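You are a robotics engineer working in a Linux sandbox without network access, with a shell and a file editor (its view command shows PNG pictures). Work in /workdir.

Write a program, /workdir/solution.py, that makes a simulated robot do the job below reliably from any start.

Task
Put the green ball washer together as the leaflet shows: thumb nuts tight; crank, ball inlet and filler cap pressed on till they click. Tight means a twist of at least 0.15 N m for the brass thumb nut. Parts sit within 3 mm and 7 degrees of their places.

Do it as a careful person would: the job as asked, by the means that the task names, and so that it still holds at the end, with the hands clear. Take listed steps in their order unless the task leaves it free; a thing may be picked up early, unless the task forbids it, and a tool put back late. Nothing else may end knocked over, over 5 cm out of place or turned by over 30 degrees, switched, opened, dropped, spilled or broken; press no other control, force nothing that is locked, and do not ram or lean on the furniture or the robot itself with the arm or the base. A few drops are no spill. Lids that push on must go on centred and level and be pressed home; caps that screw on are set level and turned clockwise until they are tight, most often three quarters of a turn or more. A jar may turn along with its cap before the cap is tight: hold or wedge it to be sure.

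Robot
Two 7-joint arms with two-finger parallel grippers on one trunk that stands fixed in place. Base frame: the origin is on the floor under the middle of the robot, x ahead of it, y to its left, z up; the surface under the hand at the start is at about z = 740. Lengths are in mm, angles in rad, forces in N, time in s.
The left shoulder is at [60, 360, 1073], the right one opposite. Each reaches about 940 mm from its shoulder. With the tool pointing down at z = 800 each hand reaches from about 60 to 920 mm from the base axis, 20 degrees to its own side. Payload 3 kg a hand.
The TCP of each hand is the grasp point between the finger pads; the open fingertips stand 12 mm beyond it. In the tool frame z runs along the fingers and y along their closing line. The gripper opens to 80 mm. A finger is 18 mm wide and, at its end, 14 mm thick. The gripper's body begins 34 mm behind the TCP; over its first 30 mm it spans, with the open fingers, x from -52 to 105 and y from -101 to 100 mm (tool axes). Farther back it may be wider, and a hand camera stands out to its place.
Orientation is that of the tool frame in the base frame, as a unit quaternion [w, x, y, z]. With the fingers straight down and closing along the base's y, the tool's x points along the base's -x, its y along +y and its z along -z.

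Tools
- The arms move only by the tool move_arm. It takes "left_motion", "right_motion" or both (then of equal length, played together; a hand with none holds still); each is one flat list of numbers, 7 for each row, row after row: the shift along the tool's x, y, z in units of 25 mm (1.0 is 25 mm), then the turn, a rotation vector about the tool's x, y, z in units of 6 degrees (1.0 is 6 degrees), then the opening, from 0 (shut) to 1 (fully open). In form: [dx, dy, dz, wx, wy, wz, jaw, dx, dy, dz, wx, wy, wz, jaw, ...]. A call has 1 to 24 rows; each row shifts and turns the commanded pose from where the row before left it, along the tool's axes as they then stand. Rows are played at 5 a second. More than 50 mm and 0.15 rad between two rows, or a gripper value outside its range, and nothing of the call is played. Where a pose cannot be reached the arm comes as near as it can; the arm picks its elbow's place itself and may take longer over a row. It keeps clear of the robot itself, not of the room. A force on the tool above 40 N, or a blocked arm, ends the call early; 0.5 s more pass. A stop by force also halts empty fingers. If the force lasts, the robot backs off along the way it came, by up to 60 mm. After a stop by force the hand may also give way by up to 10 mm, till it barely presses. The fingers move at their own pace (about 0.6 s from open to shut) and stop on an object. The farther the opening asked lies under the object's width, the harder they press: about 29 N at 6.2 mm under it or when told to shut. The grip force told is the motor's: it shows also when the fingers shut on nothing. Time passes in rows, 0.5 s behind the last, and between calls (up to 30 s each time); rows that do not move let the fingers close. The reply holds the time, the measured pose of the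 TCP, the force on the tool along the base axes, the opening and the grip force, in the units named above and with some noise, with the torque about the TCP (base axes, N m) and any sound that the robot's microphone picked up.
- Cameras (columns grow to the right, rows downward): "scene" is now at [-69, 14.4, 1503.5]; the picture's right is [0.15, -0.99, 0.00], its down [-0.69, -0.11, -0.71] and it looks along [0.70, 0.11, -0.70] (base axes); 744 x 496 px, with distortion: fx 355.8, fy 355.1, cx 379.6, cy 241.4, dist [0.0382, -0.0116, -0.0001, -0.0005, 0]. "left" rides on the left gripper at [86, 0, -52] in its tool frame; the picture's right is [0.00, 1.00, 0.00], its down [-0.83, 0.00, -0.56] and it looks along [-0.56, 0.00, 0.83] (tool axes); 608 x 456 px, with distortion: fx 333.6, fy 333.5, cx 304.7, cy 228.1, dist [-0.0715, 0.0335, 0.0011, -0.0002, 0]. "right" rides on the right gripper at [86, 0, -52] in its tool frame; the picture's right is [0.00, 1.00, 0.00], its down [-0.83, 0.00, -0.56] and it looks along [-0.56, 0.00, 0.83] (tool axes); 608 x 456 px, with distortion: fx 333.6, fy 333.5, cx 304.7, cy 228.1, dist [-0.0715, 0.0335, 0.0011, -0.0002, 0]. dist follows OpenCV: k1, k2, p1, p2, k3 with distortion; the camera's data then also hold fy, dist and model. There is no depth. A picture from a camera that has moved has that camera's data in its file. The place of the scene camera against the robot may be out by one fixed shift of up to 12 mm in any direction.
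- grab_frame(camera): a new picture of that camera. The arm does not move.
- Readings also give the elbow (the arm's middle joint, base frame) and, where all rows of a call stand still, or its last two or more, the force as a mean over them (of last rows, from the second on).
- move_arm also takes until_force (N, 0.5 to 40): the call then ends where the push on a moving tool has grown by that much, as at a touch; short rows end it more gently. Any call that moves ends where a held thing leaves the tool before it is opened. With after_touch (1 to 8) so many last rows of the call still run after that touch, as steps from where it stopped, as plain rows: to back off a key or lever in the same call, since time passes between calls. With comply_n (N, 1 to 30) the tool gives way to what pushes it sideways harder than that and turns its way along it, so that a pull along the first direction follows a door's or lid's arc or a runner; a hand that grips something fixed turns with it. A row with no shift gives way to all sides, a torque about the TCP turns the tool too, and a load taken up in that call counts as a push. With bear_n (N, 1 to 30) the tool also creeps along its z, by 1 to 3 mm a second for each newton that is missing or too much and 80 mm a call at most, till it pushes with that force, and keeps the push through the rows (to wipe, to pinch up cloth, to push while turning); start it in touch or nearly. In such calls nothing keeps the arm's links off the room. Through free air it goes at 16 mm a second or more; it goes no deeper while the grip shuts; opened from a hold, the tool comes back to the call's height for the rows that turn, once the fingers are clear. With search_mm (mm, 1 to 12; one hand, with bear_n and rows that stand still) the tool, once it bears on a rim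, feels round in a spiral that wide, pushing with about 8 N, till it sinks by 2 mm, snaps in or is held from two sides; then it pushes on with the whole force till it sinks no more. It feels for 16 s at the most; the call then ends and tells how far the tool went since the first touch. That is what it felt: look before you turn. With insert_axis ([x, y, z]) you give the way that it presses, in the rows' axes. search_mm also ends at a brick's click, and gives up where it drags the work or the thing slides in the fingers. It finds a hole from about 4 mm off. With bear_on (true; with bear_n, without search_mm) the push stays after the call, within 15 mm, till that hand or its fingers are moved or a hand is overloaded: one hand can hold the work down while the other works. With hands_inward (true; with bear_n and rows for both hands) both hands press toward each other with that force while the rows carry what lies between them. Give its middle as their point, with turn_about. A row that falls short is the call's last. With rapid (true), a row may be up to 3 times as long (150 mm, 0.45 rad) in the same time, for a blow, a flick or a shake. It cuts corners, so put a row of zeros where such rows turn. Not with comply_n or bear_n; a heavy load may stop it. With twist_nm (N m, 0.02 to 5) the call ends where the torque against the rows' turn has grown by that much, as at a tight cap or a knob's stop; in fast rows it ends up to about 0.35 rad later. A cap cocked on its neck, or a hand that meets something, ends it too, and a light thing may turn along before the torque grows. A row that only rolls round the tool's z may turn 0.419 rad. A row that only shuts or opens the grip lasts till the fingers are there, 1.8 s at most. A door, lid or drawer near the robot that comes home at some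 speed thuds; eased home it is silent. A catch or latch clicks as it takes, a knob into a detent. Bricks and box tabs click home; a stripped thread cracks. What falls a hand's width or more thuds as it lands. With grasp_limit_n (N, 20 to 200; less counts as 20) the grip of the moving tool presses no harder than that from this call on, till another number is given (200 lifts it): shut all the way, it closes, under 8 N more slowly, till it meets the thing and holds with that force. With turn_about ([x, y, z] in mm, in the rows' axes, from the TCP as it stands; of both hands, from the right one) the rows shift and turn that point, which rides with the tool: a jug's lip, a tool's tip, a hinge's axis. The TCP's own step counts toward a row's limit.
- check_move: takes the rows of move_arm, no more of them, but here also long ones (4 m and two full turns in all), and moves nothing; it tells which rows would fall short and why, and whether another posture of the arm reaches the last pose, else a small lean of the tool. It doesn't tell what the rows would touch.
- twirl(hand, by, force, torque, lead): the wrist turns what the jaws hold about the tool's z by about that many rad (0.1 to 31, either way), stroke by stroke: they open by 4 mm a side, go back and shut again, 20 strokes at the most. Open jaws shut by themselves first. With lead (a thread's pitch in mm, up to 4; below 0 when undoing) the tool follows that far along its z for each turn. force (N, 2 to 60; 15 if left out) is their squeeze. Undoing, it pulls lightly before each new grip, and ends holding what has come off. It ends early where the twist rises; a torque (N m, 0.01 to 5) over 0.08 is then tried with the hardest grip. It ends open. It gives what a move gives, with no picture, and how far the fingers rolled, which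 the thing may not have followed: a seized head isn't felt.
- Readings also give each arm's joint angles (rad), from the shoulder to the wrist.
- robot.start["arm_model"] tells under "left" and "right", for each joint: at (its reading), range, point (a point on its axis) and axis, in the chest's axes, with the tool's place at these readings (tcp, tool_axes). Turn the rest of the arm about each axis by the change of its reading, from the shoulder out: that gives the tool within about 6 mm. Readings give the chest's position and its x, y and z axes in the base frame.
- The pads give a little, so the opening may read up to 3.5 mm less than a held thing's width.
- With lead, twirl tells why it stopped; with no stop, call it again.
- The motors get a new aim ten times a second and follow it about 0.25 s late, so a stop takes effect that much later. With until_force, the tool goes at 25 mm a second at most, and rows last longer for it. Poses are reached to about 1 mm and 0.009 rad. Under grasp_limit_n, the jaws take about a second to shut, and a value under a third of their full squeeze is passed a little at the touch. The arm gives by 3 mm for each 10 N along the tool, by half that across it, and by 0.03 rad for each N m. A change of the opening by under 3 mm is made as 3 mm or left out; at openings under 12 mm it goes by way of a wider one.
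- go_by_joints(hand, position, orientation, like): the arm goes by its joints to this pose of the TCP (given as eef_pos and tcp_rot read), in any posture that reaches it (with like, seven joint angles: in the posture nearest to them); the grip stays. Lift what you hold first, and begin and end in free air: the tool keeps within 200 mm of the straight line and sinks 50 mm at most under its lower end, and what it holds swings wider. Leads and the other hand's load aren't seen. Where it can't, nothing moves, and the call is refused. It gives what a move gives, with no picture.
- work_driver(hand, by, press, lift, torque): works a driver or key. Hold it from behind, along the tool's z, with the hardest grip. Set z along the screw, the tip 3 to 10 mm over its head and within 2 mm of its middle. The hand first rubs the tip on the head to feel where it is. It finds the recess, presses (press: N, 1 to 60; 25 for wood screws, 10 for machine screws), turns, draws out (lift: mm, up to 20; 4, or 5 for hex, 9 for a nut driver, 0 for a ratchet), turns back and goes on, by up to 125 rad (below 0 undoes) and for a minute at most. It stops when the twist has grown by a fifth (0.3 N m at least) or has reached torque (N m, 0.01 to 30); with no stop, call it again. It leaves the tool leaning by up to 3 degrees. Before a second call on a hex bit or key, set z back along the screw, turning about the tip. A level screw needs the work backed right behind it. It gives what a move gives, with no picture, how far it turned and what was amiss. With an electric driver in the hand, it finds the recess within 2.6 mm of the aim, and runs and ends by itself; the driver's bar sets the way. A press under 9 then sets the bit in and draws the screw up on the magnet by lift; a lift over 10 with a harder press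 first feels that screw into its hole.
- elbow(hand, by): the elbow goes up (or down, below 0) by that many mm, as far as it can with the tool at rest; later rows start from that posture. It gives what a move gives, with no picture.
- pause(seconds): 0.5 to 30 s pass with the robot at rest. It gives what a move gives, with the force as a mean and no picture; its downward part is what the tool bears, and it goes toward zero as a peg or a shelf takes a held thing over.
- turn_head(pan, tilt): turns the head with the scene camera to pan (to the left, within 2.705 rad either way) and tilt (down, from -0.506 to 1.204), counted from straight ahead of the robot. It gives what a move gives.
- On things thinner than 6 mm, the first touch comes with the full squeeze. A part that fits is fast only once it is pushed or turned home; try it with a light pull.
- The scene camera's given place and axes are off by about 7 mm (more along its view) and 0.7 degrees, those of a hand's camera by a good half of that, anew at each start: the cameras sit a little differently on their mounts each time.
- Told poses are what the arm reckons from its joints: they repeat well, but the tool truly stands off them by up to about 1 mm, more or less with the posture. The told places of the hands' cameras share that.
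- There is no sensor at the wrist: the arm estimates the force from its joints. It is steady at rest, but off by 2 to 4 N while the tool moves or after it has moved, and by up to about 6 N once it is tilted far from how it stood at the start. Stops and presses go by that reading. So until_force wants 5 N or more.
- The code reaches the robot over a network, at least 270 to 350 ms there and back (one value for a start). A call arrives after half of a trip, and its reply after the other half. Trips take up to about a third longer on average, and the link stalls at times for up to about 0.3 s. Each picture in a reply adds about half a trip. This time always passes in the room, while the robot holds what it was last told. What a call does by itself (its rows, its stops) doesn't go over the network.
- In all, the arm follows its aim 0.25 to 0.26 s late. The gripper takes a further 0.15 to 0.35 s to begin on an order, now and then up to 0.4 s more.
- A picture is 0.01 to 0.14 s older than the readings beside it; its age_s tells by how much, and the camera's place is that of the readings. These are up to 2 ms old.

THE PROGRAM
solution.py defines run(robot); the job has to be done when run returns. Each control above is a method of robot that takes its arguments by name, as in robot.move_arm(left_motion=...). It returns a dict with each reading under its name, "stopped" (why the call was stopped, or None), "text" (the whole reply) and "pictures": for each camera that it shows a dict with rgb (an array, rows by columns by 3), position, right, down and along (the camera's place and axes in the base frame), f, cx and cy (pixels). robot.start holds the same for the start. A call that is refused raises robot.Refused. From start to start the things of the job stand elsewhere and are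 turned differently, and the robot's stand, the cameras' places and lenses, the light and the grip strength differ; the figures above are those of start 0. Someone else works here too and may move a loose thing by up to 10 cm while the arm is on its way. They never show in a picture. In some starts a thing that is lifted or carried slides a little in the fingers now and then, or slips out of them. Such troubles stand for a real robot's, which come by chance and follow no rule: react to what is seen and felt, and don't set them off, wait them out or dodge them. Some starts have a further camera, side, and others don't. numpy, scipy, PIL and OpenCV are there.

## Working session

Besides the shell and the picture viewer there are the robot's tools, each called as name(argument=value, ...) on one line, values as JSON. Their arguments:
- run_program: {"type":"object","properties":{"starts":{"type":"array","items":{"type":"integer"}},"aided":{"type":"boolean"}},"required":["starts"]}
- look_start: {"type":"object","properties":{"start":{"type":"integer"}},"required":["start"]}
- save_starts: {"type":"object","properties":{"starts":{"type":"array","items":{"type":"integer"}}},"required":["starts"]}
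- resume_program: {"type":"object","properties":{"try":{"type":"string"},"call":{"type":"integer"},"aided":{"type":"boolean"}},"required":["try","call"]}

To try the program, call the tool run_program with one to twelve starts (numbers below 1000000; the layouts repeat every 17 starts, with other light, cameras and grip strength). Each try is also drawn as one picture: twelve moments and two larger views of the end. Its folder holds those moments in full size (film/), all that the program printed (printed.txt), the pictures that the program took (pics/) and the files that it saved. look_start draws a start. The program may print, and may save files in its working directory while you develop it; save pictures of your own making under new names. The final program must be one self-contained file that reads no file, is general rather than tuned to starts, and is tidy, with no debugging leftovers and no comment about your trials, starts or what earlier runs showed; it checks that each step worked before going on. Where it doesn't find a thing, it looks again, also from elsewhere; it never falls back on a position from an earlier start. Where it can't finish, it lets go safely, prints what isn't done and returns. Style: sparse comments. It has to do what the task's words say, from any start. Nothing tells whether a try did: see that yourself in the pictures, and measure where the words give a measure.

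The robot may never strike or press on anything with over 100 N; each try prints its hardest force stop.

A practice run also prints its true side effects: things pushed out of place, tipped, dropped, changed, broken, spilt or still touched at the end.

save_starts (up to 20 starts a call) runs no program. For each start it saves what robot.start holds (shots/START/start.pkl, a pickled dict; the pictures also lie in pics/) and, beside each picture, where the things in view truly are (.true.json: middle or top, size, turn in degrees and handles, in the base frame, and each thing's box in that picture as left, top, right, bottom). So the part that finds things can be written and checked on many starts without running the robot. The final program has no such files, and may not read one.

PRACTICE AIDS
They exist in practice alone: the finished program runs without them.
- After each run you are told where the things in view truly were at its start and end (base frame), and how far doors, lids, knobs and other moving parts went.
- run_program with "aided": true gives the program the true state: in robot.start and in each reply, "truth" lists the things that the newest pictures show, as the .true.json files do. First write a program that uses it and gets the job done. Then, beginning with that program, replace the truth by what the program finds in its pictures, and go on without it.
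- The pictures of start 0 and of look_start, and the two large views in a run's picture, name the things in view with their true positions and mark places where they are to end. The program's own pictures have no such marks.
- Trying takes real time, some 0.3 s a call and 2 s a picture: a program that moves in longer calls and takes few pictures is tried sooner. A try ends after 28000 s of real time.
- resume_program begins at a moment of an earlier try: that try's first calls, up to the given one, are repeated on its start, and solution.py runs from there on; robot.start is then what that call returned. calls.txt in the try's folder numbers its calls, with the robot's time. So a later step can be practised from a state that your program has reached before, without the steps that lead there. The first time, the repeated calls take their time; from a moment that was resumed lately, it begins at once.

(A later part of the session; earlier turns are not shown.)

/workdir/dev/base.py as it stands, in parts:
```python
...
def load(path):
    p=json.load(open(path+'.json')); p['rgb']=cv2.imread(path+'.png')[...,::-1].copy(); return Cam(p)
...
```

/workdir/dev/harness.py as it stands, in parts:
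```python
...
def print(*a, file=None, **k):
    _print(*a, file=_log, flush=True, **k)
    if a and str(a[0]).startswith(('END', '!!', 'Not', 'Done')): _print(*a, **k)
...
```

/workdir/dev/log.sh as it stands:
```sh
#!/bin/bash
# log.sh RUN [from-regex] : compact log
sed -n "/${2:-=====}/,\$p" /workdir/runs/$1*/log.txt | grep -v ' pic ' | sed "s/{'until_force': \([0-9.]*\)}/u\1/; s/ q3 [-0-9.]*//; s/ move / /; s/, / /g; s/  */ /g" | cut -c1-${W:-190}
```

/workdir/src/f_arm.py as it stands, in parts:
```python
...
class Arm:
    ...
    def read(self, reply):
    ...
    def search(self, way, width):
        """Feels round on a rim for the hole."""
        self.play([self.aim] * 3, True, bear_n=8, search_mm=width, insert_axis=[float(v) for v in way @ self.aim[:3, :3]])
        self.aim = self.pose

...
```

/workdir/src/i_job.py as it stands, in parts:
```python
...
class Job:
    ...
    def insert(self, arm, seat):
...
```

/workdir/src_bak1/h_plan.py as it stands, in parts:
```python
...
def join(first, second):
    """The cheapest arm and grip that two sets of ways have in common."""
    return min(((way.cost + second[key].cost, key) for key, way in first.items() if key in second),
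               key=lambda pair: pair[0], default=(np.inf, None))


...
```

View /workdir/runs/032_start132/film.png

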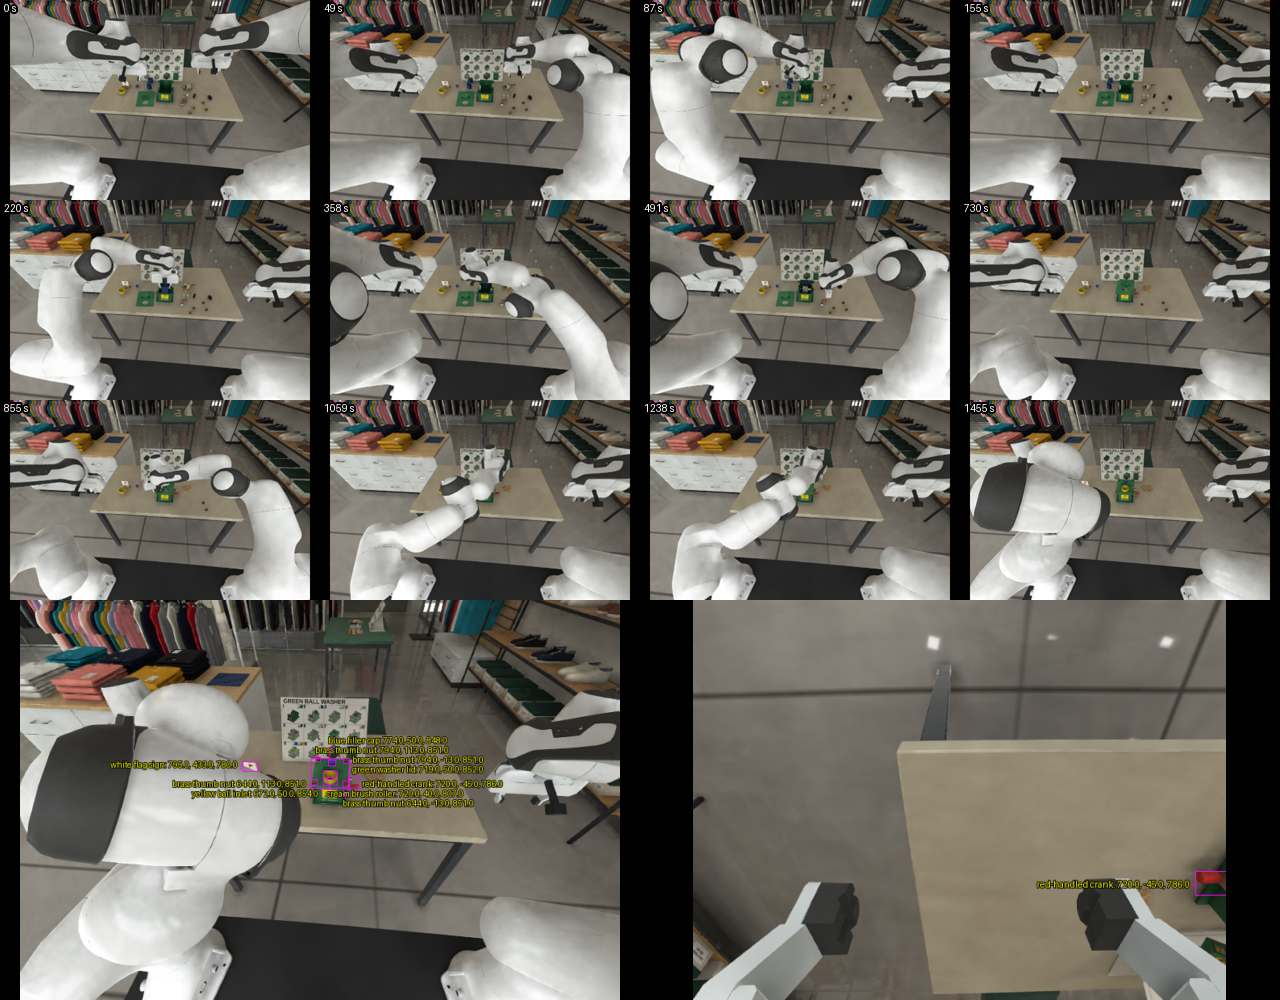

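```bash
cd /workdir; W=200 dev/log.sh 032_start128 '===== crank' | grep -v '^ fit\|^ washer\|^ spot' | sed -n '22,62p'; grep -n 'SHOVE\|shoved\|Trouble' runs/032_start128/log.txt | cut -c1-150
```

```text
 #239 571s r n1 [579.3 64.3 757.7] F[-1.0 -0.2 0.5] o18.5 g36.5 
 #241 574s r n12 [579.7 63.7 865.6] F[-1.6 0.0 -1.6] o18.5 g36.7 
 SLID [0.0 0.1 -0.4 | -0.1 0.4 0.1] 1.84 first 1.58
 #243 579s r n12 [753.4 17.7 899.3] F[-2.6 0.5 -0.6] o18.5 g36.7 
 #244 580s r n3 [753.0 18.3 885.6] F[-1.3 -0.3 0.4] o18.5 g36.7 u12.0 
 #246 585s r n17 [753.2 24.9 815.9] F[-1.9 -1.0 -0.4] o18.5 g37.2 
 #247 587s r n4 [753.6 25.0 815.7] F[-0.1 0.5 0.1] o18.5 g36.8 
 #248 588s r n4 [753.8 24.7 815.6] F[-1.0 0.1 -0.2] o18.5 g37.2 
 #249 590s r n4 [754.3 24.3 816.1] F[-0.4 0.8 -1.0] o18.5 g37.5 
 #250 592s r n7 [754.6 42.4 816.3] F[-0.8 0.5 -0.9] o18.5 g37.1 u8 
 rise 0.0 left 0.0
 #251 596s l n15 [715.0 234.2 869.6] F[-0.3 -0.1 0.7] o0.0 g28.6 
 #252 600s l n12 [716.1 237.0 820.3] F[-1.9 2.2 5.8] o0.0 g29.1 u12.0 stopped in row 12 (left hand): TOUCH
 #253 601s l n4 [714.4 235.4 848.5] F[-0.9 0.6 -1.4] o0.0 g28.6 
Trouble: something is in the way.
 #254 606s l n17 [429.5 470.6 1018.2] F[0.0 -1.4 0.7] o0.0 g29.3 
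 #255 609s r n15 [578.9 65.1 901.8] F[0.3 1.3 -1.0] o18.5 g36.3 
 #256 612s r n10 [578.8 64.8 853.8] F[-1.2 0.7 -0.5] o18.5 g36.6 u12.0 
 #257 617s r n19 [578.6 64.8 760.1] F[-0.9 -0.1 1.1] o18.5 g37.1 u10 
 #258 618s r n4 [578.8 64.7 757.7] F[-2.2 -0.1 3.9] o18.5 g37.0 u6 
 #259 620s r n1 [578.8 64.6 756.4] F[-1.1 0.0 1.9] o31.5 g0.1 
 #260 623s r n11 [578.5 64.5 842.2] F[-1.4 1.3 -0.7] o31.5 g0.0 
PLAN crank 0.1s cost 8.0 right w19.4 tool [579.4 64.9 756.6 | 7.7 -7.9 88.1] -> [754.4 43.0 814.0 | 7.8 -7.9 88.9]
 #261 625s r n4 [578.8 64.6 841.0] F[-0.2 -0.7 -1.1] o31.5 g0.1 
 observe 0.6s +crank 
 #263 627s r n1 [578.3 65.6 841.3] F[-0.8 0.5 0.3] o31.5 g0.0 
 #264 631s r n17 [578.6 64.8 756.2] F[-1.4 0.7 1.6] o31.5 g0.1 u10 
 #265 632s r n1 [578.6 64.6 756.3] F[-1.3 0.8 1.5] o18.5 g37.4 
 #267 636s r n12 [578.2 64.6 865.2] F[0.1 0.5 -1.8] o18.5 g36.7 
 #269 640s r n12 [754.4 17.8 899.5] F[-1.9 0.6 0.9] o18.5 g36.8 
 #270 642s r n4 [753.8 18.7 883.8] F[-0.3 0.9 0.4] o18.5 g37.3 u12.0 
 #272 647s r n17 [754.4 25.9 814.1] F[-1.2 0.0 0.3] o18.5 g37.0 
 #273 648s r n4 [753.3 25.5 813.8] F[0.2 -0.7 -0.5] o18.5 g37.1 
 #274 650s r n4 [754.1 25.6 813.4] F[-1.3 0.2 -1.5] o18.5 g36.8 
 #275 652s r n7 [754.3 43.1 814.0] F[0.2 0.2 -0.6] o18.5 g37.3 u8 
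 rise 0.0 left 0.1
 #276 656s l n15 [715.0 235.4 869.5] F[-0.8 0.6 1.6] o0.0 g28.6 
 #277 659s l n12 [716.0 237.3 816.6] F[-2.4 1.1 9.8] o0.0 g29.0 u12.0 
 #278 661s l n4 [714.9 236.1 842.1] F[-1.6 1.7 0.8] o0.0 g28.6 
Trouble: something is in the way.
 #279 665s l n17 [429.1 470.3 1019.4] F[1.2 -2.0 1.1] o0.0 g29.1 
135:Trouble: the brush pad slipped out of the fingers.
146:Trouble: the brush pad is hidden from the hand.
273:SHOVE [720.5 151.1 740.1 | 0.0 0.0 -0.0] -> [675.5 151.1 740.1 | 0.0 0.0 -0.0]
286:  shoved [704.1 146.6 740.1 | 0.0 0.0 -0.3]
316:SHOVE [704.9 148.0 740.1 | 0.0 0.0 -0.2] -> [720.5 151.1 740.1 | 0.0 0.0 -0.0]
330:  shoved [714.0 150.8 740.1 | 0.0 0.0 -1.0]
404:Trouble: the crank slipped out of the fingers.
439:Trouble: something is in the way.
473:Trouble: something is in the way.
507:Trouble: something is in the way.
541:Trouble: something is in the way.
574:Trouble: something is in the way.
622:Trouble: the crank does not click.
667:Trouble: the crank slipped out of the fingers.
679:Trouble: the crank is hidden from the hand.
685:Trouble: the crank is hidden from the hand.
693:Trouble: the crank is hidden from the hand.
699:Trouble: the crank is hidden from the hand.
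702:SHOVE [713.9 151.3 740.1 | 0.0 0.0 -0.7] -> [668.9 151.9 740.1 | 0.0 0.0 -0.7]
715:  shoved [675.5 153.2 740.1 | 0.0 0.0 2.2]
716:SHOVE [675.5 153.2 740.1 | 0.0 0.0 2.2] -> [713.9 151.3 740.1 | 0.0 0.0 -0.7]
729:  shoved [680.6 154.0 740.1 | 0.0 0.0 2.6]
730:SHOVE [680.6 154.0 740.1 | 0.0 0.0 2.6] -> [713.9 151.3 740.1 | 0.0 0.0 -0.7]
743:  shoved [685.4 154.7 740.1 | 0.0 0.0 2.9]
```

```bash
cd /workdir; grep -n 'roller' runs/032_start128/log.txt | cut -c1-200 | head -30; grep -h 'spot roller' runs/03[12]_start*/log.txt | cut -c1-130 | head -50; ls shots | tr '\n' ' '; python3 - <<'E'
import json,glob
for s in glob.glob('/workdir/shots/*'):
    n=int(s.split('/')[-1])
    if n<17:
        f=glob.glob(s+'/pics/*scene*.true.json')[0]
        d=json.load(open(f))
        print(n, [(t['centre'],t['yaw']) for t in d['things'] if 'roller' in t['name']])
E
```

```text
35:     spot roller [856.4 -30.7 771.8] up [0 0 1] yaw -7 0.77+0.78 vis 1.00 range 405 next [0 0 1] 0.72+0.72
45:     observe 2.3s +roller +crank +thumb nut +thumb nut +thumb nut +thumb nut +upper bearing +upper bearing +lower bearing +lower bearing 
48:     spot roller [857.7 -30.3 771.8] up [0 0 1] yaw -7 0.86+0.79 vis 1.00 range 304 next [0 0 1] 0.78+0.64
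49:     observe 1.2s nut0.6 nut0.7 bear0.8 bear0.7 bear0.7 +roller 
196:     spot roller [861.3  -8.1 772.1] up [0 0 1] yaw 174 0.71+0.61 vis 0.78 range 223 next [0 0 1] 0.60+0.48
200:     observe 2.8s bear2.0 +roller +thumb nut +lower bearing +lower bearing LOST roller [857.67 -30.33 771.78]
270:===== roller
271:PLAN roller 0.3s NONE
272:PLAN roller 0.1s cost 9.4 right w44  tool [848.4 -16.8 786.3 | -59.3 3.7 162.9] -> [672.3 151.1 825.7 | -0.0 -10.0 -0.0]
287:PLAN roller 0.1s cost 17.9 left w44  tool [851.0 -17.1 788.1 | -44.8 2.8 167.3] -> [704.1 146.6 826.0 | -0.0 -0.0 -0.3]
298:     fit roller [-0.1 -0.1 -0.1 | -0.0 -0.0 -0.1] share 0.58 like 0.87
301:     fit roller [0.2 -0.1 0.1 | -0.0 -0.0 -0.1] share 0.51 like 0.82
306:     fit roller [-0.2 0.1 -0.0 | -0.0 0.0 -0.0] share 0.52 like 0.91
     spot roller [ 823.2 -163.4  772.8] up [0 0 1] yaw 20 0.72+0.79 vis 1.00 range 375 next [0 0 1] 0.65+0.68
     spot roller [ 822.5 -163.6  772.8] up [0 0 1] yaw 20 0.77+0.77 vis 1.00 range 279 next [0 0 1] 0.69+0.61
     spot roller [ 818.5 -184.2  772.6] up [0 0 1] yaw 9 0.83+0.86 vis 1.00 range 370 next [0 0 1] 0.75+0.68
     spot roller [ 819.2 -184.1  772.6] up [0 0 1] yaw 9 0.82+0.81 vis 1.00 range 276 next [0 0 1] 0.74+0.60
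     spot roller [ 819.  -183.7  772.5] up [0 0 1] yaw 9 0.81+0.59 vis 1.00 range 148 next [0 0 1] 0.76+0.53
     spot roller [ 805.8 -243.8  772.7] up [0 0 1] yaw -18 0.81+0.78 vis 0.97 range 363 next [0 0 1] 0.75+0.64
     spot roller [ 805.4 -243.9  772.6] up [0 0 1] yaw -18 0.82+0.68 vis 1.00 range 154 next [0 0 1] 0.74+0.61
     spot roller [ 803.7 -165.1  773.3] up [0 0 1] yaw 14 0.79+0.78 vis 1.00 range 361 next [0 0 1] 0.72+0.64
     spot roller [ 804.6 -165.9  773.3] up [0 0 1] yaw 13 0.81+0.75 vis 1.00 range 269 next [0 0 1] 0.69+0.57
     spot roller [ 840.1 -223.8  773.7] up [0 0 1] yaw 2 0.83+0.85 vis 1.00 range 389 next [0 0 1] 0.76+0.70
     spot roller [ 840.1 -223.1  773.7] up [0 0 1] yaw 2 0.84+0.88 vis 1.00 range 290 next [0 0 1] 0.77+0.72
     spot roller [ 841.3 -224.   772.4] up [0 0 1] yaw 2 0.82+0.78 vis 1.00 range 142 next [0 0 1] 0.76+0.60
     spot roller [ 800.4 -220.7  772.1] up [0 0 1] yaw -11 0.84+0.70 vis 1.00 range 356 next [0 0 1] 0.79+0.64
     spot roller [ 799.2 -220.   772.6] up [0 0 1] yaw -11 0.82+0.53 vis 1.00 range 154 next [0 0 1] 0.76+0.46
     spot roller [ 791.6 -181.9  772.6] up [0 0 1] yaw 3 0.80+0.68 vis 1.00 range 350 next [0 0 1] 0.74+0.62
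     spot roller [ 791.1 -181.5  772.6] up [0 0 1] yaw 5 0.82+0.68 vis 1.00 range 262 next [0 0 1] 0.73+0.56
     spot roller [ 790.9 -181.9  772.9] up [0 0 1] yaw 5 0.82+0.51 vis 1.00 range 145 next [0 0 1] 0.74+0.46
     spot roller [ 877.9 -214.8  772.3] up [0 0 1] yaw 24 0.81+0.79 vis 0.90 range 418 next [0 0 1] 0.73+0.63
     spot roller [ 879.3 -215.2  772.3] up [0 0 1] yaw 23 0.84+0.74 vis 1.00 range 313 next [0 0 1] 0.75+0.58
     spot roller [ 878.  -215.5  772.8] up [0 0 1] yaw 24 0.76+0.60 vis 1.00 range 136 next [0 0 1] 0.73+0.53
     spot roller [ 847.2 -128.6  767.8] up [0 0 1] yaw -27 0.62+0.57 vis 1.00 range 399 next [0 0 1] 0.57+0.50
     spot roller [ 843.6 -127.1  767.8] up [0 0 1] yaw -24 0.72+0.72 vis 0.94 range 297 next [0 0 1] 0.67+0.68
     spot roller [ 849.2 -130.2  772.8] up [0 0 1] yaw -23 0.78+0.41 vis 1.00 range 158 next [0 0 1] 0.72+0.38
     spot roller [ 855.7 -136.5  772.8] up [0 0 1] yaw -25 0.75+0.83 vis 1.00 range 404 next [0 0 1] 0.66+0.71
     spot roller [ 855.9 -136.9  772.8] up [0 0 1] yaw -24 0.82+0.79 vis 1.00 range 302 next [0 0 1] 0.78+0.74
     spot roller [ 855.7 -137.   771.8] up [0 0 1] yaw -24 0.71+0.76 vis 1.00 range 129 next [0 0 1] 0.65+0.59
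     spot roller [ 794.3 -130.   774.4] up [0 0 1] yaw 4 0.81+0.81 vis 1.00 range 352 next [0 0 1] 0.74+0.67
     spot roller [ 794.5 -128.2  773. ] up [0 0 1] yaw 5 0.71+0.52 vis 1.00 range 127 next [0 0 1] 0.68+0.43
     spot roller [ 802.3 -168.2  772.3] up [0 0 1] yaw 13 0.79+0.74 vis 1.00 range 358 next [0 0 1] 0.73+0.63
     spot roller [ 803.1 -168.   772.3] up [0 0 1] yaw 13 0.84+0.63 vis 1.00 range 268 next [0 0 1] 0.77+0.53
     spot roller [ 802.5 -168.1  772.9] up [0 0 1] yaw 13 0.80+0.53 vis 1.00 range 154 next [0 0 1] 0.71+0.47
     spot roller [ 814.3 -177.3  773. ] up [0 0 1] yaw -14 0.82+0.80 vis 1.00 range 367 next [0 0 1] 0.74+0.61
     spot roller [ 815.  -177.8  773. ] up [0 0 1] yaw -14 0.80+0.79 vis 1.00 range 273 next [0 0 1] 0.72+0.59
     spot roller [ 815.3 -177.6  772.8] up [0 0 1] yaw -14 0.84+0.67 vis 1.00 range 140 next [0 0 1] 0.77+0.56
     spot roller [ 820.2 -110.8  772.8] up [0 0 1] yaw -25 0.83+0.72 vis 1.00 range 372 next [0 0 1] 0.77+0.61
     spot roller [ 820.8 -111.   772.8] up [0 0 1] yaw -25 0.84+0.66 vis 1.00 range 278 next [0 0 1] 0.77+0.58
     spot roller [ 821.3 -111.4  772. ] up [0 0 1] yaw -25 0.85+0.75 vis 1.00 range 243 next [0 0 1] 0.79+0.63
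     spot roller [ 821.7 -111.4  772. ] up [0 0 1] yaw -24 0.85+0.80 vis 1.00 range 205 next [0 0 1] 0.78+0.65
     spot roller [ 786.8 -106.9  772.4] up [0 0 1] yaw -4 0.78+0.84 vis 1.00 range 345 next [0 0 1] 0.70+0.69
     spot roller [856.4 -30.7 771.8] up [0 0 1] yaw -7 0.77+0.78 vis 1.00 range 405 next [0 0 1] 0.72+0.72
     spot roller [857.7 -30.3 771.8] up [0 0 1] yaw -7 0.86+0.79 vis 1.00 range 304 next [0 0 1] 0.78+0.64
     spot roller [861.3  -8.1 772.1] up [0 0 1] yaw 174 0.71+0.61 vis 0.78 range 223 next [0 0 1] 0.60+0.48
     spot roller [ 821.7 -200.   771.5] up [0 0 1] yaw -35 0.75+0.82 vis 1.00 range 372 next [0 0 1] 0.66+0.69
     spot roller [ 822.1 -200.   771.5] up [0 0 1] yaw -35 0.76+0.76 vis 1.00 range 277 next [0 0 1] 0.71+0.61
     spot roller [ 820.5 -199.6  772.5] up [0 0 1] yaw -35 0.77+0.51 vis 1.00 range 148 next [0 0 1] 0.69+0.43
     spot roller [ 821.5 -162.9  772.2] up [0 0 1] yaw 20 0.83+0.78 vis 1.00 range 373 next [0 0 1] 0.74+0.56
     spot roller [ 822.  -163.6  772.2] up [0 0 1] yaw 20 0.84+0.70 vis 1.00 range 279 next [0 0 1] 0.77+0.56
     spot roller [ 822.  -163.7  772.8] up [0 0 1] yaw 20 0.82+0.53 vis 1.00 range 144 next [0 0 1] 0.73+0.47
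     spot roller [ 819.5 -184.   772.3] up [0 0 1] yaw 10 0.78+0.82 vis 1.00 range 371 next [0 0 1] 0.71+0.66
     spot roller [ 820.1 -183.9  772.3] up [0 0 1] yaw 9 0.81+0.77 vis 1.00 range 276 next [0 0 1] 0.74+0.60
0 1 10 11 12 13 14 15 16 2 3 4 5 6 7 8 9 3 [([792.0, -183.0, 772.0], 5.0)]
8 [([804.0, -168.0, 772.0], 13.0)]
5 [([845.0, -127.0, 772.0], -23.0)]
9 [([859.0, -30.0, 772.0], -7.0)]
2 [([800.0, -220.0, 772.0], -11.0)]
11 [([815.0, -178.0, 772.0], -14.0)]
13 [([823.0, -164.0, 772.0], 20.0)]
6 [([856.0, -138.0, 772.0], -24.0)]
14 [([789.0, -107.0, 772.0], -4.0)]
7 [([796.0, -129.0, 772.0], 5.0)]
0 [([805.0, -166.0, 772.0], 13.0)]
10 [([823.0, -200.0, 772.0], -35.0)]
15 [([820.0, -184.0, 772.0], 9.0)]
12 [([822.0, -113.0, 772.0], -25.0)]
16 [([806.0, -245.0, 772.0], -18.0)]
4 [([880.0, -215.0, 772.0], 24.0)]
1 [([841.0, -225.0, 772.0], 3.0)]
```

```bash
cd /workdir; cat > dev/tru.py <<'E'
import json,glob,numpy as np
def truth(n):
    f=glob.glob(f'/workdir/shots/{n%17}/pics/*scene*.true.json')[0]
    return json.load(open(f))['things']
E
python3 - <<'E'
import sys; sys.path.insert(0,'/workdir/dev')
from tru import *
import re
for d in sorted(glob.glob('/workdir/runs/03[12]_start*')):
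    n=int(d.split('start')[-1]); T=truth(n)
    L=open(d+'/log.txt').read().split('\n')
    out=[]
    for l in L:
        m=re.search(r'spot (brush pad|sign) \[ *([-\d.]+) +([-\d.]+) +([-\d.]+)\] up \[0 0 1\] yaw ([-\d]+) ([\d.]+)\+([\d.]+) vis ([\d.]+) range (\d+)',l)
        if m and int(m[9])<200:
            p=np.array([float(m[2]),float(m[3])])
            c=[t for t in T if m[1] in t['name']]
            if not c: continue
            t=min(c,key=lambda t:np.linalg.norm(p-t['centre'][:2]))
            e=p-t['centre'][:2]
            if np.linalg.norm(e)<12: out.append(f"{m[1][-4:]}{e.round(1)} {(float(m[5])-t['yaw']-90+90)%180-90:.0f}° {m[6]}+{m[7]} r{m[9]}")
    print(n,n%17,' | '.join(out))
print([t for t in truth(141) if 'sign' in t['name']], [t for t in truth(137) if 'pad' in t['name']])
E
```

```text
115 13  pad[-1.1  0.1] 2° 0.93+0.63 r139 |  pad[-0.9  0.4] 2° 0.93+0.62 r138
117 15  pad[-0.8  1.6] 1° 0.85+0.78 r192 |  pad[-1.5 -0.1] -1° 0.92+0.65 r144 | sign[-1.2  0. ] 0° 0.50+0.61 r155 | sign[-0.8  0.5] 0° 0.77+0.87 r195 | sign[-1.1  0. ] 1° 0.49+0.62 r154 | sign[-0.9  0.6] 0° 0.80+0.87 r194 | sign[-1.3  0.2] 1° 0.50+0.55 r153 | sign[-0.5  0.5] 0° 0.78+0.87 r195 | sign[-0.8  0. ] -2° 0.48+0.58 r154 | sign[-0.7  0.5] 0° 0.78+0.87 r195 | sign[-1.2  0.2] 1° 0.49+0.60 r154
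118 16  pad[-0.7  0.3] 2° 0.79+0.66 r187 |  pad[-0.6  1.1] 2° 0.92+0.68 r141 |  pad[-0.9 -0.1] 2° 0.92+0.65 r133 | sign[0.  0.3] -1° 0.81+0.68 r195
119 0  pad[ 0.  -0.8] 0° 0.88+0.77 r136 |  pad[0.4 1.2] 0° 0.76+0.78 r169
120 1  pad[-0.4 -0.6] -1° 0.93+0.57 r129 |  pad[-0.5  1.9] -9° 0.89+0.61 r120 | sign[-0.7  0.3] -2° 0.80+0.60 r150
121 2  pad[-1.7 -0.3] -1° 0.86+0.69 r140 | sign[-0.7 -0.7] -2° 0.79+0.60 r136
122 3 sign[-1.8  1.4] -3° 0.60+0.62 r189 |  pad[-1.4  1.1] 2° 0.93+0.64 r150 |  pad[-0.7  0.4] 2° 0.89+0.59 r144
123 4  pad[-1.3 -1. ] 2° 0.93+0.66 r144 |  pad[-0.8 -0.4] 0° 0.85+0.90 r175 | sign[ 0.1 -0.7] -1° 0.81+0.68 r154
124 5  pad[-1.3  0. ] -1° 0.92+0.62 r130 |  pad[0.2 0.6] 2° 0.91+0.62 r183
125 6  pad[0.1 0.5] -1° 0.93+0.71 r149 |  pad[-0.1  1.4] -2° 0.92+0.68 r155
126 7 
127 8  pad[-0.7 -0.9] -2° 0.93+0.62 r143 |  pad[-0.4 -0.1] 1° 0.91+0.61 r132
113 11  pad[-0.1 -0.2] 0° 0.87+0.77 r145 |  pad[-0.7 -0.4] 2° 0.90+0.55 r123 | sign[-1.2  0.8] 1° 0.52+0.64 r152
114 12 
116 14 
128 9  pad[-1.   1.5] 0° 0.93+0.69 r147 |  pad[-1.2  1.1] 1° 0.86+0.71 r160
129 10 sign[-0.4 -1.1] -1° 0.77+0.68 r177 |  pad[-0.8 -1.3] 2° 0.93+0.69 r138 |  pad[-0.9  0. ] 2° 0.93+0.68 r138
132 13  pad[ 2.8 -0.3] -28° 0.69+0.51 r134 | sign[-3.2 -0.2] 0° 0.37+0.68 r143
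134 15  pad[-0.7  1.3] 1° 0.86+0.78 r182 |  pad[-1.4 -0.5] -1° 0.91+0.64 r136 | sign[-0.9 -0.2] 0° 0.47+0.67 r147
135 16  pad[-1.1 -0.1] -1° 0.87+0.67 r143 |  pad[-1.  -0.9] 2° 0.85+0.63 r188 |  pad[-1.7 -1.3] -1° 0.93+0.56 r133 | sign[-0.2  0.3] -3° 0.76+0.63 r153
136 0  pad[0.3 0. ] 1° 0.84+0.85 r136 |  pad[0.9 1.7] 0° 0.76+0.78 r171 | sign[-0.3  1.3] 0° 0.81+0.74 r149
137 1  pad[-0.5 -1.3] -1° 0.91+0.64 r132 |  pad[-1.1  0.7] -9° 0.89+0.60 r122 | sign[-1.  -0.8] -2° 0.79+0.68 r152
139 3  pad[-1.4 -0.4] 2° 0.91+0.65 r140 |  pad[-1.1 -0.7] 1° 0.88+0.67 r136 | sign[-1.6  0. ] 2° 0.82+0.51 r136
141 5  pad[-1.1  1.4] 2° 0.93+0.62 r136 |  pad[-0.2  1.6] 2° 0.88+0.60 r189
[{'name': 'white flag sign', 'centre': [916.0, 258.0, 780.0], 'size': [60.0, 4.0, 70.0], 'yaw': -84.0, 'tilt': 0, 'foot_top_z': [745.0, 815.0], 'box': [303, 185, 321, 198]}] [{'name': 'blue brush pad', 'centre': [877.0, 169.0, 770.0], 'size': [50.0, 18.0, 60.0], 'yaw': -96.0, 'tilt': 0, 'foot_top_z': [740.0, 800.0], 'box': [340, 204, 353, 218]}, {'name': 'blue brush pad', 'centre': [878.0, 291.0, 770.0], 'size': [50.0, 18.0, 60.0], 'yaw': -78.0, 'tilt': 0, 'foot_top_z': [740.0, 800.0], 'box': [310, 203, 325, 217]}]
```

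```bash
cd /workdir; grep -n -A14 'SHOVE' runs/032_start128/log.txt | grep 'u.*25\|SHOVE\|shoved' | cut -c1-260; grep -n -B3 -A3 "'until_force': 25}" runs/032_start128/log.txt | sed -n 1,16p | cut -c1-230; grep -n 'until_force.: 25\|until_force=25' runs/032_start128/calls.txt | cut -c1-400 | head -3
```

```text
273:SHOVE [720.5 151.1 740.1 | 0.0 0.0 -0.0] -> [675.5 151.1 740.1 | 0.0 0.0 -0.0]
280-  #152 362s move r n9 [618.7, 146.4, 840.9] F[-6.8, -2.1, 2.6]  o8.6 g36.7 q3 0.5 {'until_force': 25} stopped in row 7 (right hand): TOUCH
286-  shoved [704.1 146.6 740.1 | 0.0 0.0 -0.3]
316:SHOVE [704.9 148.0 740.1 | 0.0 0.0 -0.2] -> [720.5 151.1 740.1 | 0.0 0.0 -0.0]
324-  #183 445s move r n4 [628.8, 152.3, 840.2] F[-22.1, -5.9, 3.6]  o8.6 g37.0 q3 0.5 {'until_force': 25} 
330-  shoved [714.0 150.8 740.1 | 0.0 0.0 -1.0]
702:SHOVE [713.9 151.3 740.1 | 0.0 0.0 -0.7] -> [668.9 151.9 740.1 | 0.0 0.0 -0.7]
709-  #440 1110s move r n10 [590.6, 150.2, 841.1] F[14.7, 6.0, -2.2]  o8.6 g37.1 q3 0.6 {'until_force': 25} 
715-  shoved [675.5 153.2 740.1 | 0.0 0.0 2.2]
716:SHOVE [675.5 153.2 740.1 | 0.0 0.0 2.2] -> [713.9 151.3 740.1 | 0.0 0.0 -0.7]
723-  #450 1135s move r n8 [595.6, 150.5, 841.3] F[12.0, 6.4, -2.6]  o8.6 g36.8 q3 0.6 {'until_force': 25} stopped in row 3 (right hand): TOUCH
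729-  shoved [680.6 154.0 740.1 | 0.0 0.0 2.6]
730:SHOVE [680.6 154.0 740.1 | 0.0 0.0 2.6] -> [713.9 151.3 740.1 | 0.0 0.0 -0.7]
737-  #460 1159s move r n7 [600.3, 149.9, 841.3] F[13.1, 7.0, -2.7]  o8.6 g36.8 q3 0.6 {'until_force': 25} stopped in row 4 (right hand): TOUCH
743-  shoved [685.4 154.7 740.1 | 0.0 0.0 2.9]
277-     washer [ 0.51 -0.02  0.04] [0.83]
278-  #150 354s move r n14 [635.5, 149.5, 841.6] F[-1.6, 1.0, 0.8]  o22.9 g0.1 q3 0.5  
279-  #151 360s move r n1 [634.5, 149.1, 841.6] F[-5.1, -1.2, 1.3]  o8.6 g36.7 q3 0.5  
280:  #152 362s move r n9 [618.7, 146.4, 840.9] F[-6.8, -2.1, 2.6]  o8.6 g36.7 q3 0.5 {'until_force': 25} stopped in row 7 (right hand): TOUCH
281-  #153 364s move r n1 [618.8, 146.4, 841.0] F[0.2, 0.7, 1.0]  o22.4 g0.0 q3 0.5  
282-  #154 367s move r n8 [620.7, 146.6, 881.9] F[-1.7, 0.0, -0.1]  o22.4 g0.1 q3 0.5  
283-  #155 370s move r n14 [606.8, 146.6, 989.6] F[-0.8, 0.3, 0.1]  o22.4 g0.0 q3 0.2  
--
321-  #180 435s move r n14 [619.6, 147.6, 870.1] F[-0.8, 1.0, 1.2]  o22.4 g0.1 q3 0.5  
322-  #181 437s move r n6 [620.0, 146.6, 841.0] F[-1.4, 0.1, 1.4]  o22.4 g0.0 q3 0.5 {'until_force': 12.0} 
323-  #182 443s move r n1 [618.8, 146.7, 840.4] F[-3.6, -2.3, 1.4]  o8.6 g36.8 q3 0.5  
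324:  #183 445s move r n4 [628.8, 152.3, 840.2] F[-22.1, -5.9, 3.6]  o8.6 g37.0 q3 0.5 {'until_force': 25} 
325-  #184 446s move r n1 [628.7, 152.3, 840.2] F[-2.9, 0.4, -0.2]  o22.4 g0.0 q3 0.5  
326-  #185 449s move r n8 [636.2, 152.2, 881.7] F[-1.5, 1.1, -0.5]  o22.4 g0.1 q3 0.5  
327-  #186 453s move r n14 [616.4, 152.7, 990.4] F[-1.9, 0.6, 0.8]  o22.4 g0.0 q3 0.2  
--
```

```bash
cd /workdir; python3 dev/sum.py 032 'nut' 150 | grep -v '^   [0-9]* [LR]w22 r0/[0-9.]* =1.[5-9][0-9]* \[[^]]*\] True$'; grep -n -B12 'fingers missed' runs/032_start132/log.txt | cut -c1-170 | grep -v ' pic '; grep -n 'spot brush' runs/032_start132/log.txt | cut -c1-150
```

```text
== near right thumb nut
   114 Lw22 r0/6.4 =1.49 [-0.2 -0.4 -0.1 | 0.2 -0.3 0] True
   116 Lw22 r0/10.6 S[-0.9 0.38 5.8 ] =1.34 [-0.2 -0.5 0.1 | 0 -0.2 0] True
   129 Rw22 r0/11.2 S[-1.86 -1.09 6.19] =1.66 [0.2 0.1 -0.8 | -0.1 -0.2 0] True
   132 Rw22 T:the fingers missed the thumb nut. Lw22 Lw22 r0/5.8 =1.34 [0.7 0.2 0.1 | -0.1 -0.2 0] True
   134 Rw22 r0/10.9 S[-0.93 1.74 6. ] =1.54 [0.1 0.1 0.9 | 0.1 -0.2 0] True
   135 Rw22 r0/10.2 S[-0.46 -0.18 5.92] =1.69 [-0.3 -0.4 -0.3 | 0.1 -0.5 0] True
   137 Rw22 r0/11.4 S[-1.35 -1.46 6.1 ] =1.52 [0.1 0.5 -0.6 | -0.1 -0.1 0] True
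   139 Rw22 r0/6.0 =1.49 [0 0.1 0.6 | 0.1 -0.1 0] True
== near left thumb nut
   113 Rw22 SLID [0.5 0.1 -2.7 | 0 -1.4 0] 1.59 first 1.75 r0/5.9 =1.33 [0.2 0 -0.1 | 0.1 -0.2 0] True
   114 Lw22 r0/11.4 S[-1.88 02 6.7 ] =1.49 [-0.6 0.1 0.7 | -0.1 -0.3 0] True
   116 Lw22 r0/5.5 =1.43 [0.2 -0.5 0.7 | -0.2 0.1 0] True
   129 Rw22 r0/11.0 S[-1.87 -1.94 5.68] =1.54 [0 -0.2 -1.6 | 0 0 0] True
   132 Rw22 r0/10.0 S[05 -0.5 5.49] =1.26 [-0.4 -0.1 -0.4 | 0 -0.2 0] True
   134 Rw22 r0/10.2 S[0.2 0.83 5.9 ] =1.31 [-0.2 0.4 0.4 | 0.3 0 0] True
   135 Lw22 r0/10.0 S[02 08 6. ] =1.5 [-0.1 -0.1 0.3 | -0.1 -0.2 0] True
   136 Lw22 r0/10.7 S[-0.89 0.25 6.4 ] =1.63 [-0.1 0.1 -0.2 | -0.1 -0.4 0] True
   141 Lw22 SLID [-0.1 0.1 -0.2 | 0 2.6 0] 1.66 first 1.35 r0/11.9 S[-0.96 1.45 6.88] =1.53 [0.4 -0.6 0 | 0 -0.4 0] True
== far left thumb nut
   113 Lw22 T:the thumb nut slipped out of the fin Lw22 SLID [-0.1 0 0.1 | 0 1.7 0] 1.55 first 1.69 r0/10.5 S[-0.47 0.48 6.38] =1.43 [-0.2 0.7 -0.5 | 0.2 -0.
   114 Lw22 r0/11.0 S[-2.19 0.86 6.09] =1.49 [-0.3 0.4 -1.2 | 0 0.1 0] True
   116 Lw22 r0/11.2 S[-2.65 03 6.19] =1.47 [-0.1 -0.8 -1.5 | 0 -0.1 0] True
   129 Lw22 r0/10.5 S[05 09 5.7 ] =1.46 [-0.7 -0.2 0.4 | -0.1 0.3 0] True
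   132 Lw22 r0/5.6 =1.73 [-0.3 0.2 6.0 | 0 -0.7 0] =1.76 [0 0.2 0.1 | -0.4 0.1 0] True
   134 Lw22 r0/10.9 S[-1.46 1.03 5.74] =1.46 [-0.5 0.2 5.2 | -0.2 -0.8 0] =1.6 [-0.5 0 -0.4 | -0.4 0.1 0] True
   135 Lw22 r0/11.1 S[-1.73 -0.34 5.9 ] =1.6 [-0.1 -0.4 0.8 | -0.1 -0.1 0] True
   136 Lw22 r0/11.5 S[-1.72 0.18 6.29] =1.37 [-0.1 -0.1 -0.6 | 0.1 -0.1 0] True
   137 Lw22 r0/10.1 S[-4.29 1.24 6.29] =1.52 [-0.2 0.1 5.5 | 0.1 -0.8 0] =1.56 [-0.4 -0.4 -0.3 | -0.2 -0.4 0] True
   139 Lw22 r0/10.4 S[-0.58 0.29 6.22] =1.37 [-0.3 0 -0.4 | 0.4 -0.2 0] True
   141 Lw22 r0/11.2 S[-1.6 0.33 6.09] =1.62 [0.1 -0.5 0 | -0.2 0 0] True
== far right thumb nut
   113 Rw22 SLID [0 0 0 | 0 0.1 0] 1.58 first 1.78 r0/6.4 =1.58 [0.1 0.3 6.3 | 0 -0.4 0] =1.3 [0.6 0.2 -0.2 | -0.2 -0.1 0.1] True
   114 Rw22 r0/6.0 =1.63 [-0.4 0 6.0 | 0.4 -0.1 0] =1.42 [0 -0.5 0.3 | -0.1 -0.1 0] True
   116 Lw22 r0/9.3 S[-0.79 -0.58 5.5 ] =1.41 [0 -0.2 1.2 | -0.1 -0.1 0] True
   129 Rw22 SLID [0.2 0.1 -0.2 | 0 -0.6 0] 1.48 first 1.71 r0/10.6 S[-2.52 -0.53 5.77] =1.54 [-0.3 0.5 4.5 | 0 -0.6 0] =1.49 [-0.1 -0.3 -0.6 | 0 -0.1 0] True
   132 Rw22 r0/9.8 S[-0.66 -1.05 6.57] =1.59 [-0.2 -0.1 5.8 | -0.1 -0.5 0] =1.7 [0.9 -0.2 -0.4 | -0.2 -0.1 0] True
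   134 Rw22 r0/11.3 S[-2.78 -0. 6.09] =1.54 [-0.3 0.8 5.5 | 0 -0.5 0] =1.29 [-0.5 -0.1 -0.7 | 0 0.1 0] True
   135 Rw22 r0/6.1 =1.64 [0.4 0.3 6.8 | 0 -0.2 0] =1.35 [0.7 1.0 -0.1 | 0.3 0 0] True
   136 Lw22 r0/10.1 S[-0.63 -0.6 6. ] =1.52 [-0.2 -0.1 5.7 | -0.1 -0.7 0] =1.33 [0 -0.6 -0.5 | 0 -0.2 0] True
   137 Rw22 SLID [0.1 0 -0.2 | 0 -0.9 0] 1.27 first 1.51 r0/6.0 =1.53 [-0.3 0.4 5.3 | 0 -0.6 0.1] =1.4 [-0.8 -0.4 -0.7 | 0 0.1 0] True
   139 Rw22 r0/6.3 =1.61 [-0.3 0.4 5.5 | -0.1 -0.8 0] =1.42 [-0.3 -0.1 -0.5 | 0 0.2 0] True
   141 Rw22 SLID [-0.1 -0.1 0.3 | 0 -1.8 0] 1.26 first 1.26 r0/6.6 =1.59 [-0.2 -0.4 6.6 | -0.1 -0.7 0] =0.6 [-0.1 -0.1 1.1 | 0 0 0] =1.67 [-0.1 -0.3 -0.1 | 0
439-   seated 1.83 [0.0 -0.2 -0.5 | 0.2 -0.1 -0.0] False
440-===== near right thumb nut
441-PLAN near right thumb nut 0.9s cost 2.6 right w22  tool [578.8 -190.5 755.2 | 0.0 -0.0 15.0] -> [645.0 -11.8 860.6 | 0.0 -0.0 29.9]
442-  #260 586s move l n20 [429.2, 468.8, 1021.1] F[0.9, -0.5, -0.6]  o19.7 g0.0 q3 0.6  
443-  #261 589s move r n13 [579.7, -190.1, 841.2] F[-2.2, -0.6, 0.9]  o33.6 g0.1 q3 0.2  
445-     observe 0.1s nut1.6 nut0.4 nut0.8 nut0.0 
446-  #263 591s move r n1 [578.5, -190.7, 841.6] F[-2.3, -0.9, 1.4]  o33.6 g0.2 q3 0.2  
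447-  #264 595s move r n18 [578.6, -190.5, 754.8] F[-2.5, -0.3, -0.6]  o33.6 g0.0 q3 0.1 {'until_force': 10} 
448-  #265 597s move r n1 [578.8, -190.3, 755.6] F[-2.3, 0.0, -0.7]  o0.0 g24.9 q3 0.1  
449-  #266 598s move r n1 [578.8, -190.3, 755.6] F[-2.4, 0.0, -0.7]  o34.0 g0.0 q3 0.1  
450-  #267 601s move r n11 [579.5, -190.3, 842.1] F[-1.3, -0.4, -2.2]  o34.0 g0.1 q3 0.2  
451:Trouble: the fingers missed the thumb nut.
91:     spot brush pad [885.6 214.8 770.8] up [0 0 1] yaw -177 0.84+0.78 vis 0.84 range 432 next [0 0 1] 0.75+0.66
92:     spot brush pad [791.4 211.6 770.8] up [0 0 1] yaw -28 0.76+0.91 vis 0.90 range 360 next [0 0 1] 0.70+0.55
97:     spot brush pad [881.8 213.5 770.8] up [0 0 1] yaw -9 0.82+0.95 vis 0.99 range 324 next [0 0 1] 0.76+0.55
101:     spot brush pad [791.8 211.2 770.8] up [0 0 1] yaw -27 0.88+0.81 vis 1.00 range 206 
144:     spot brush pad [884.8 210.7 770.8] up [0 0 1] yaw 143 0.69+0.51 vis 1.00 range 134 next [0 0 1] 0.71+0.46
```

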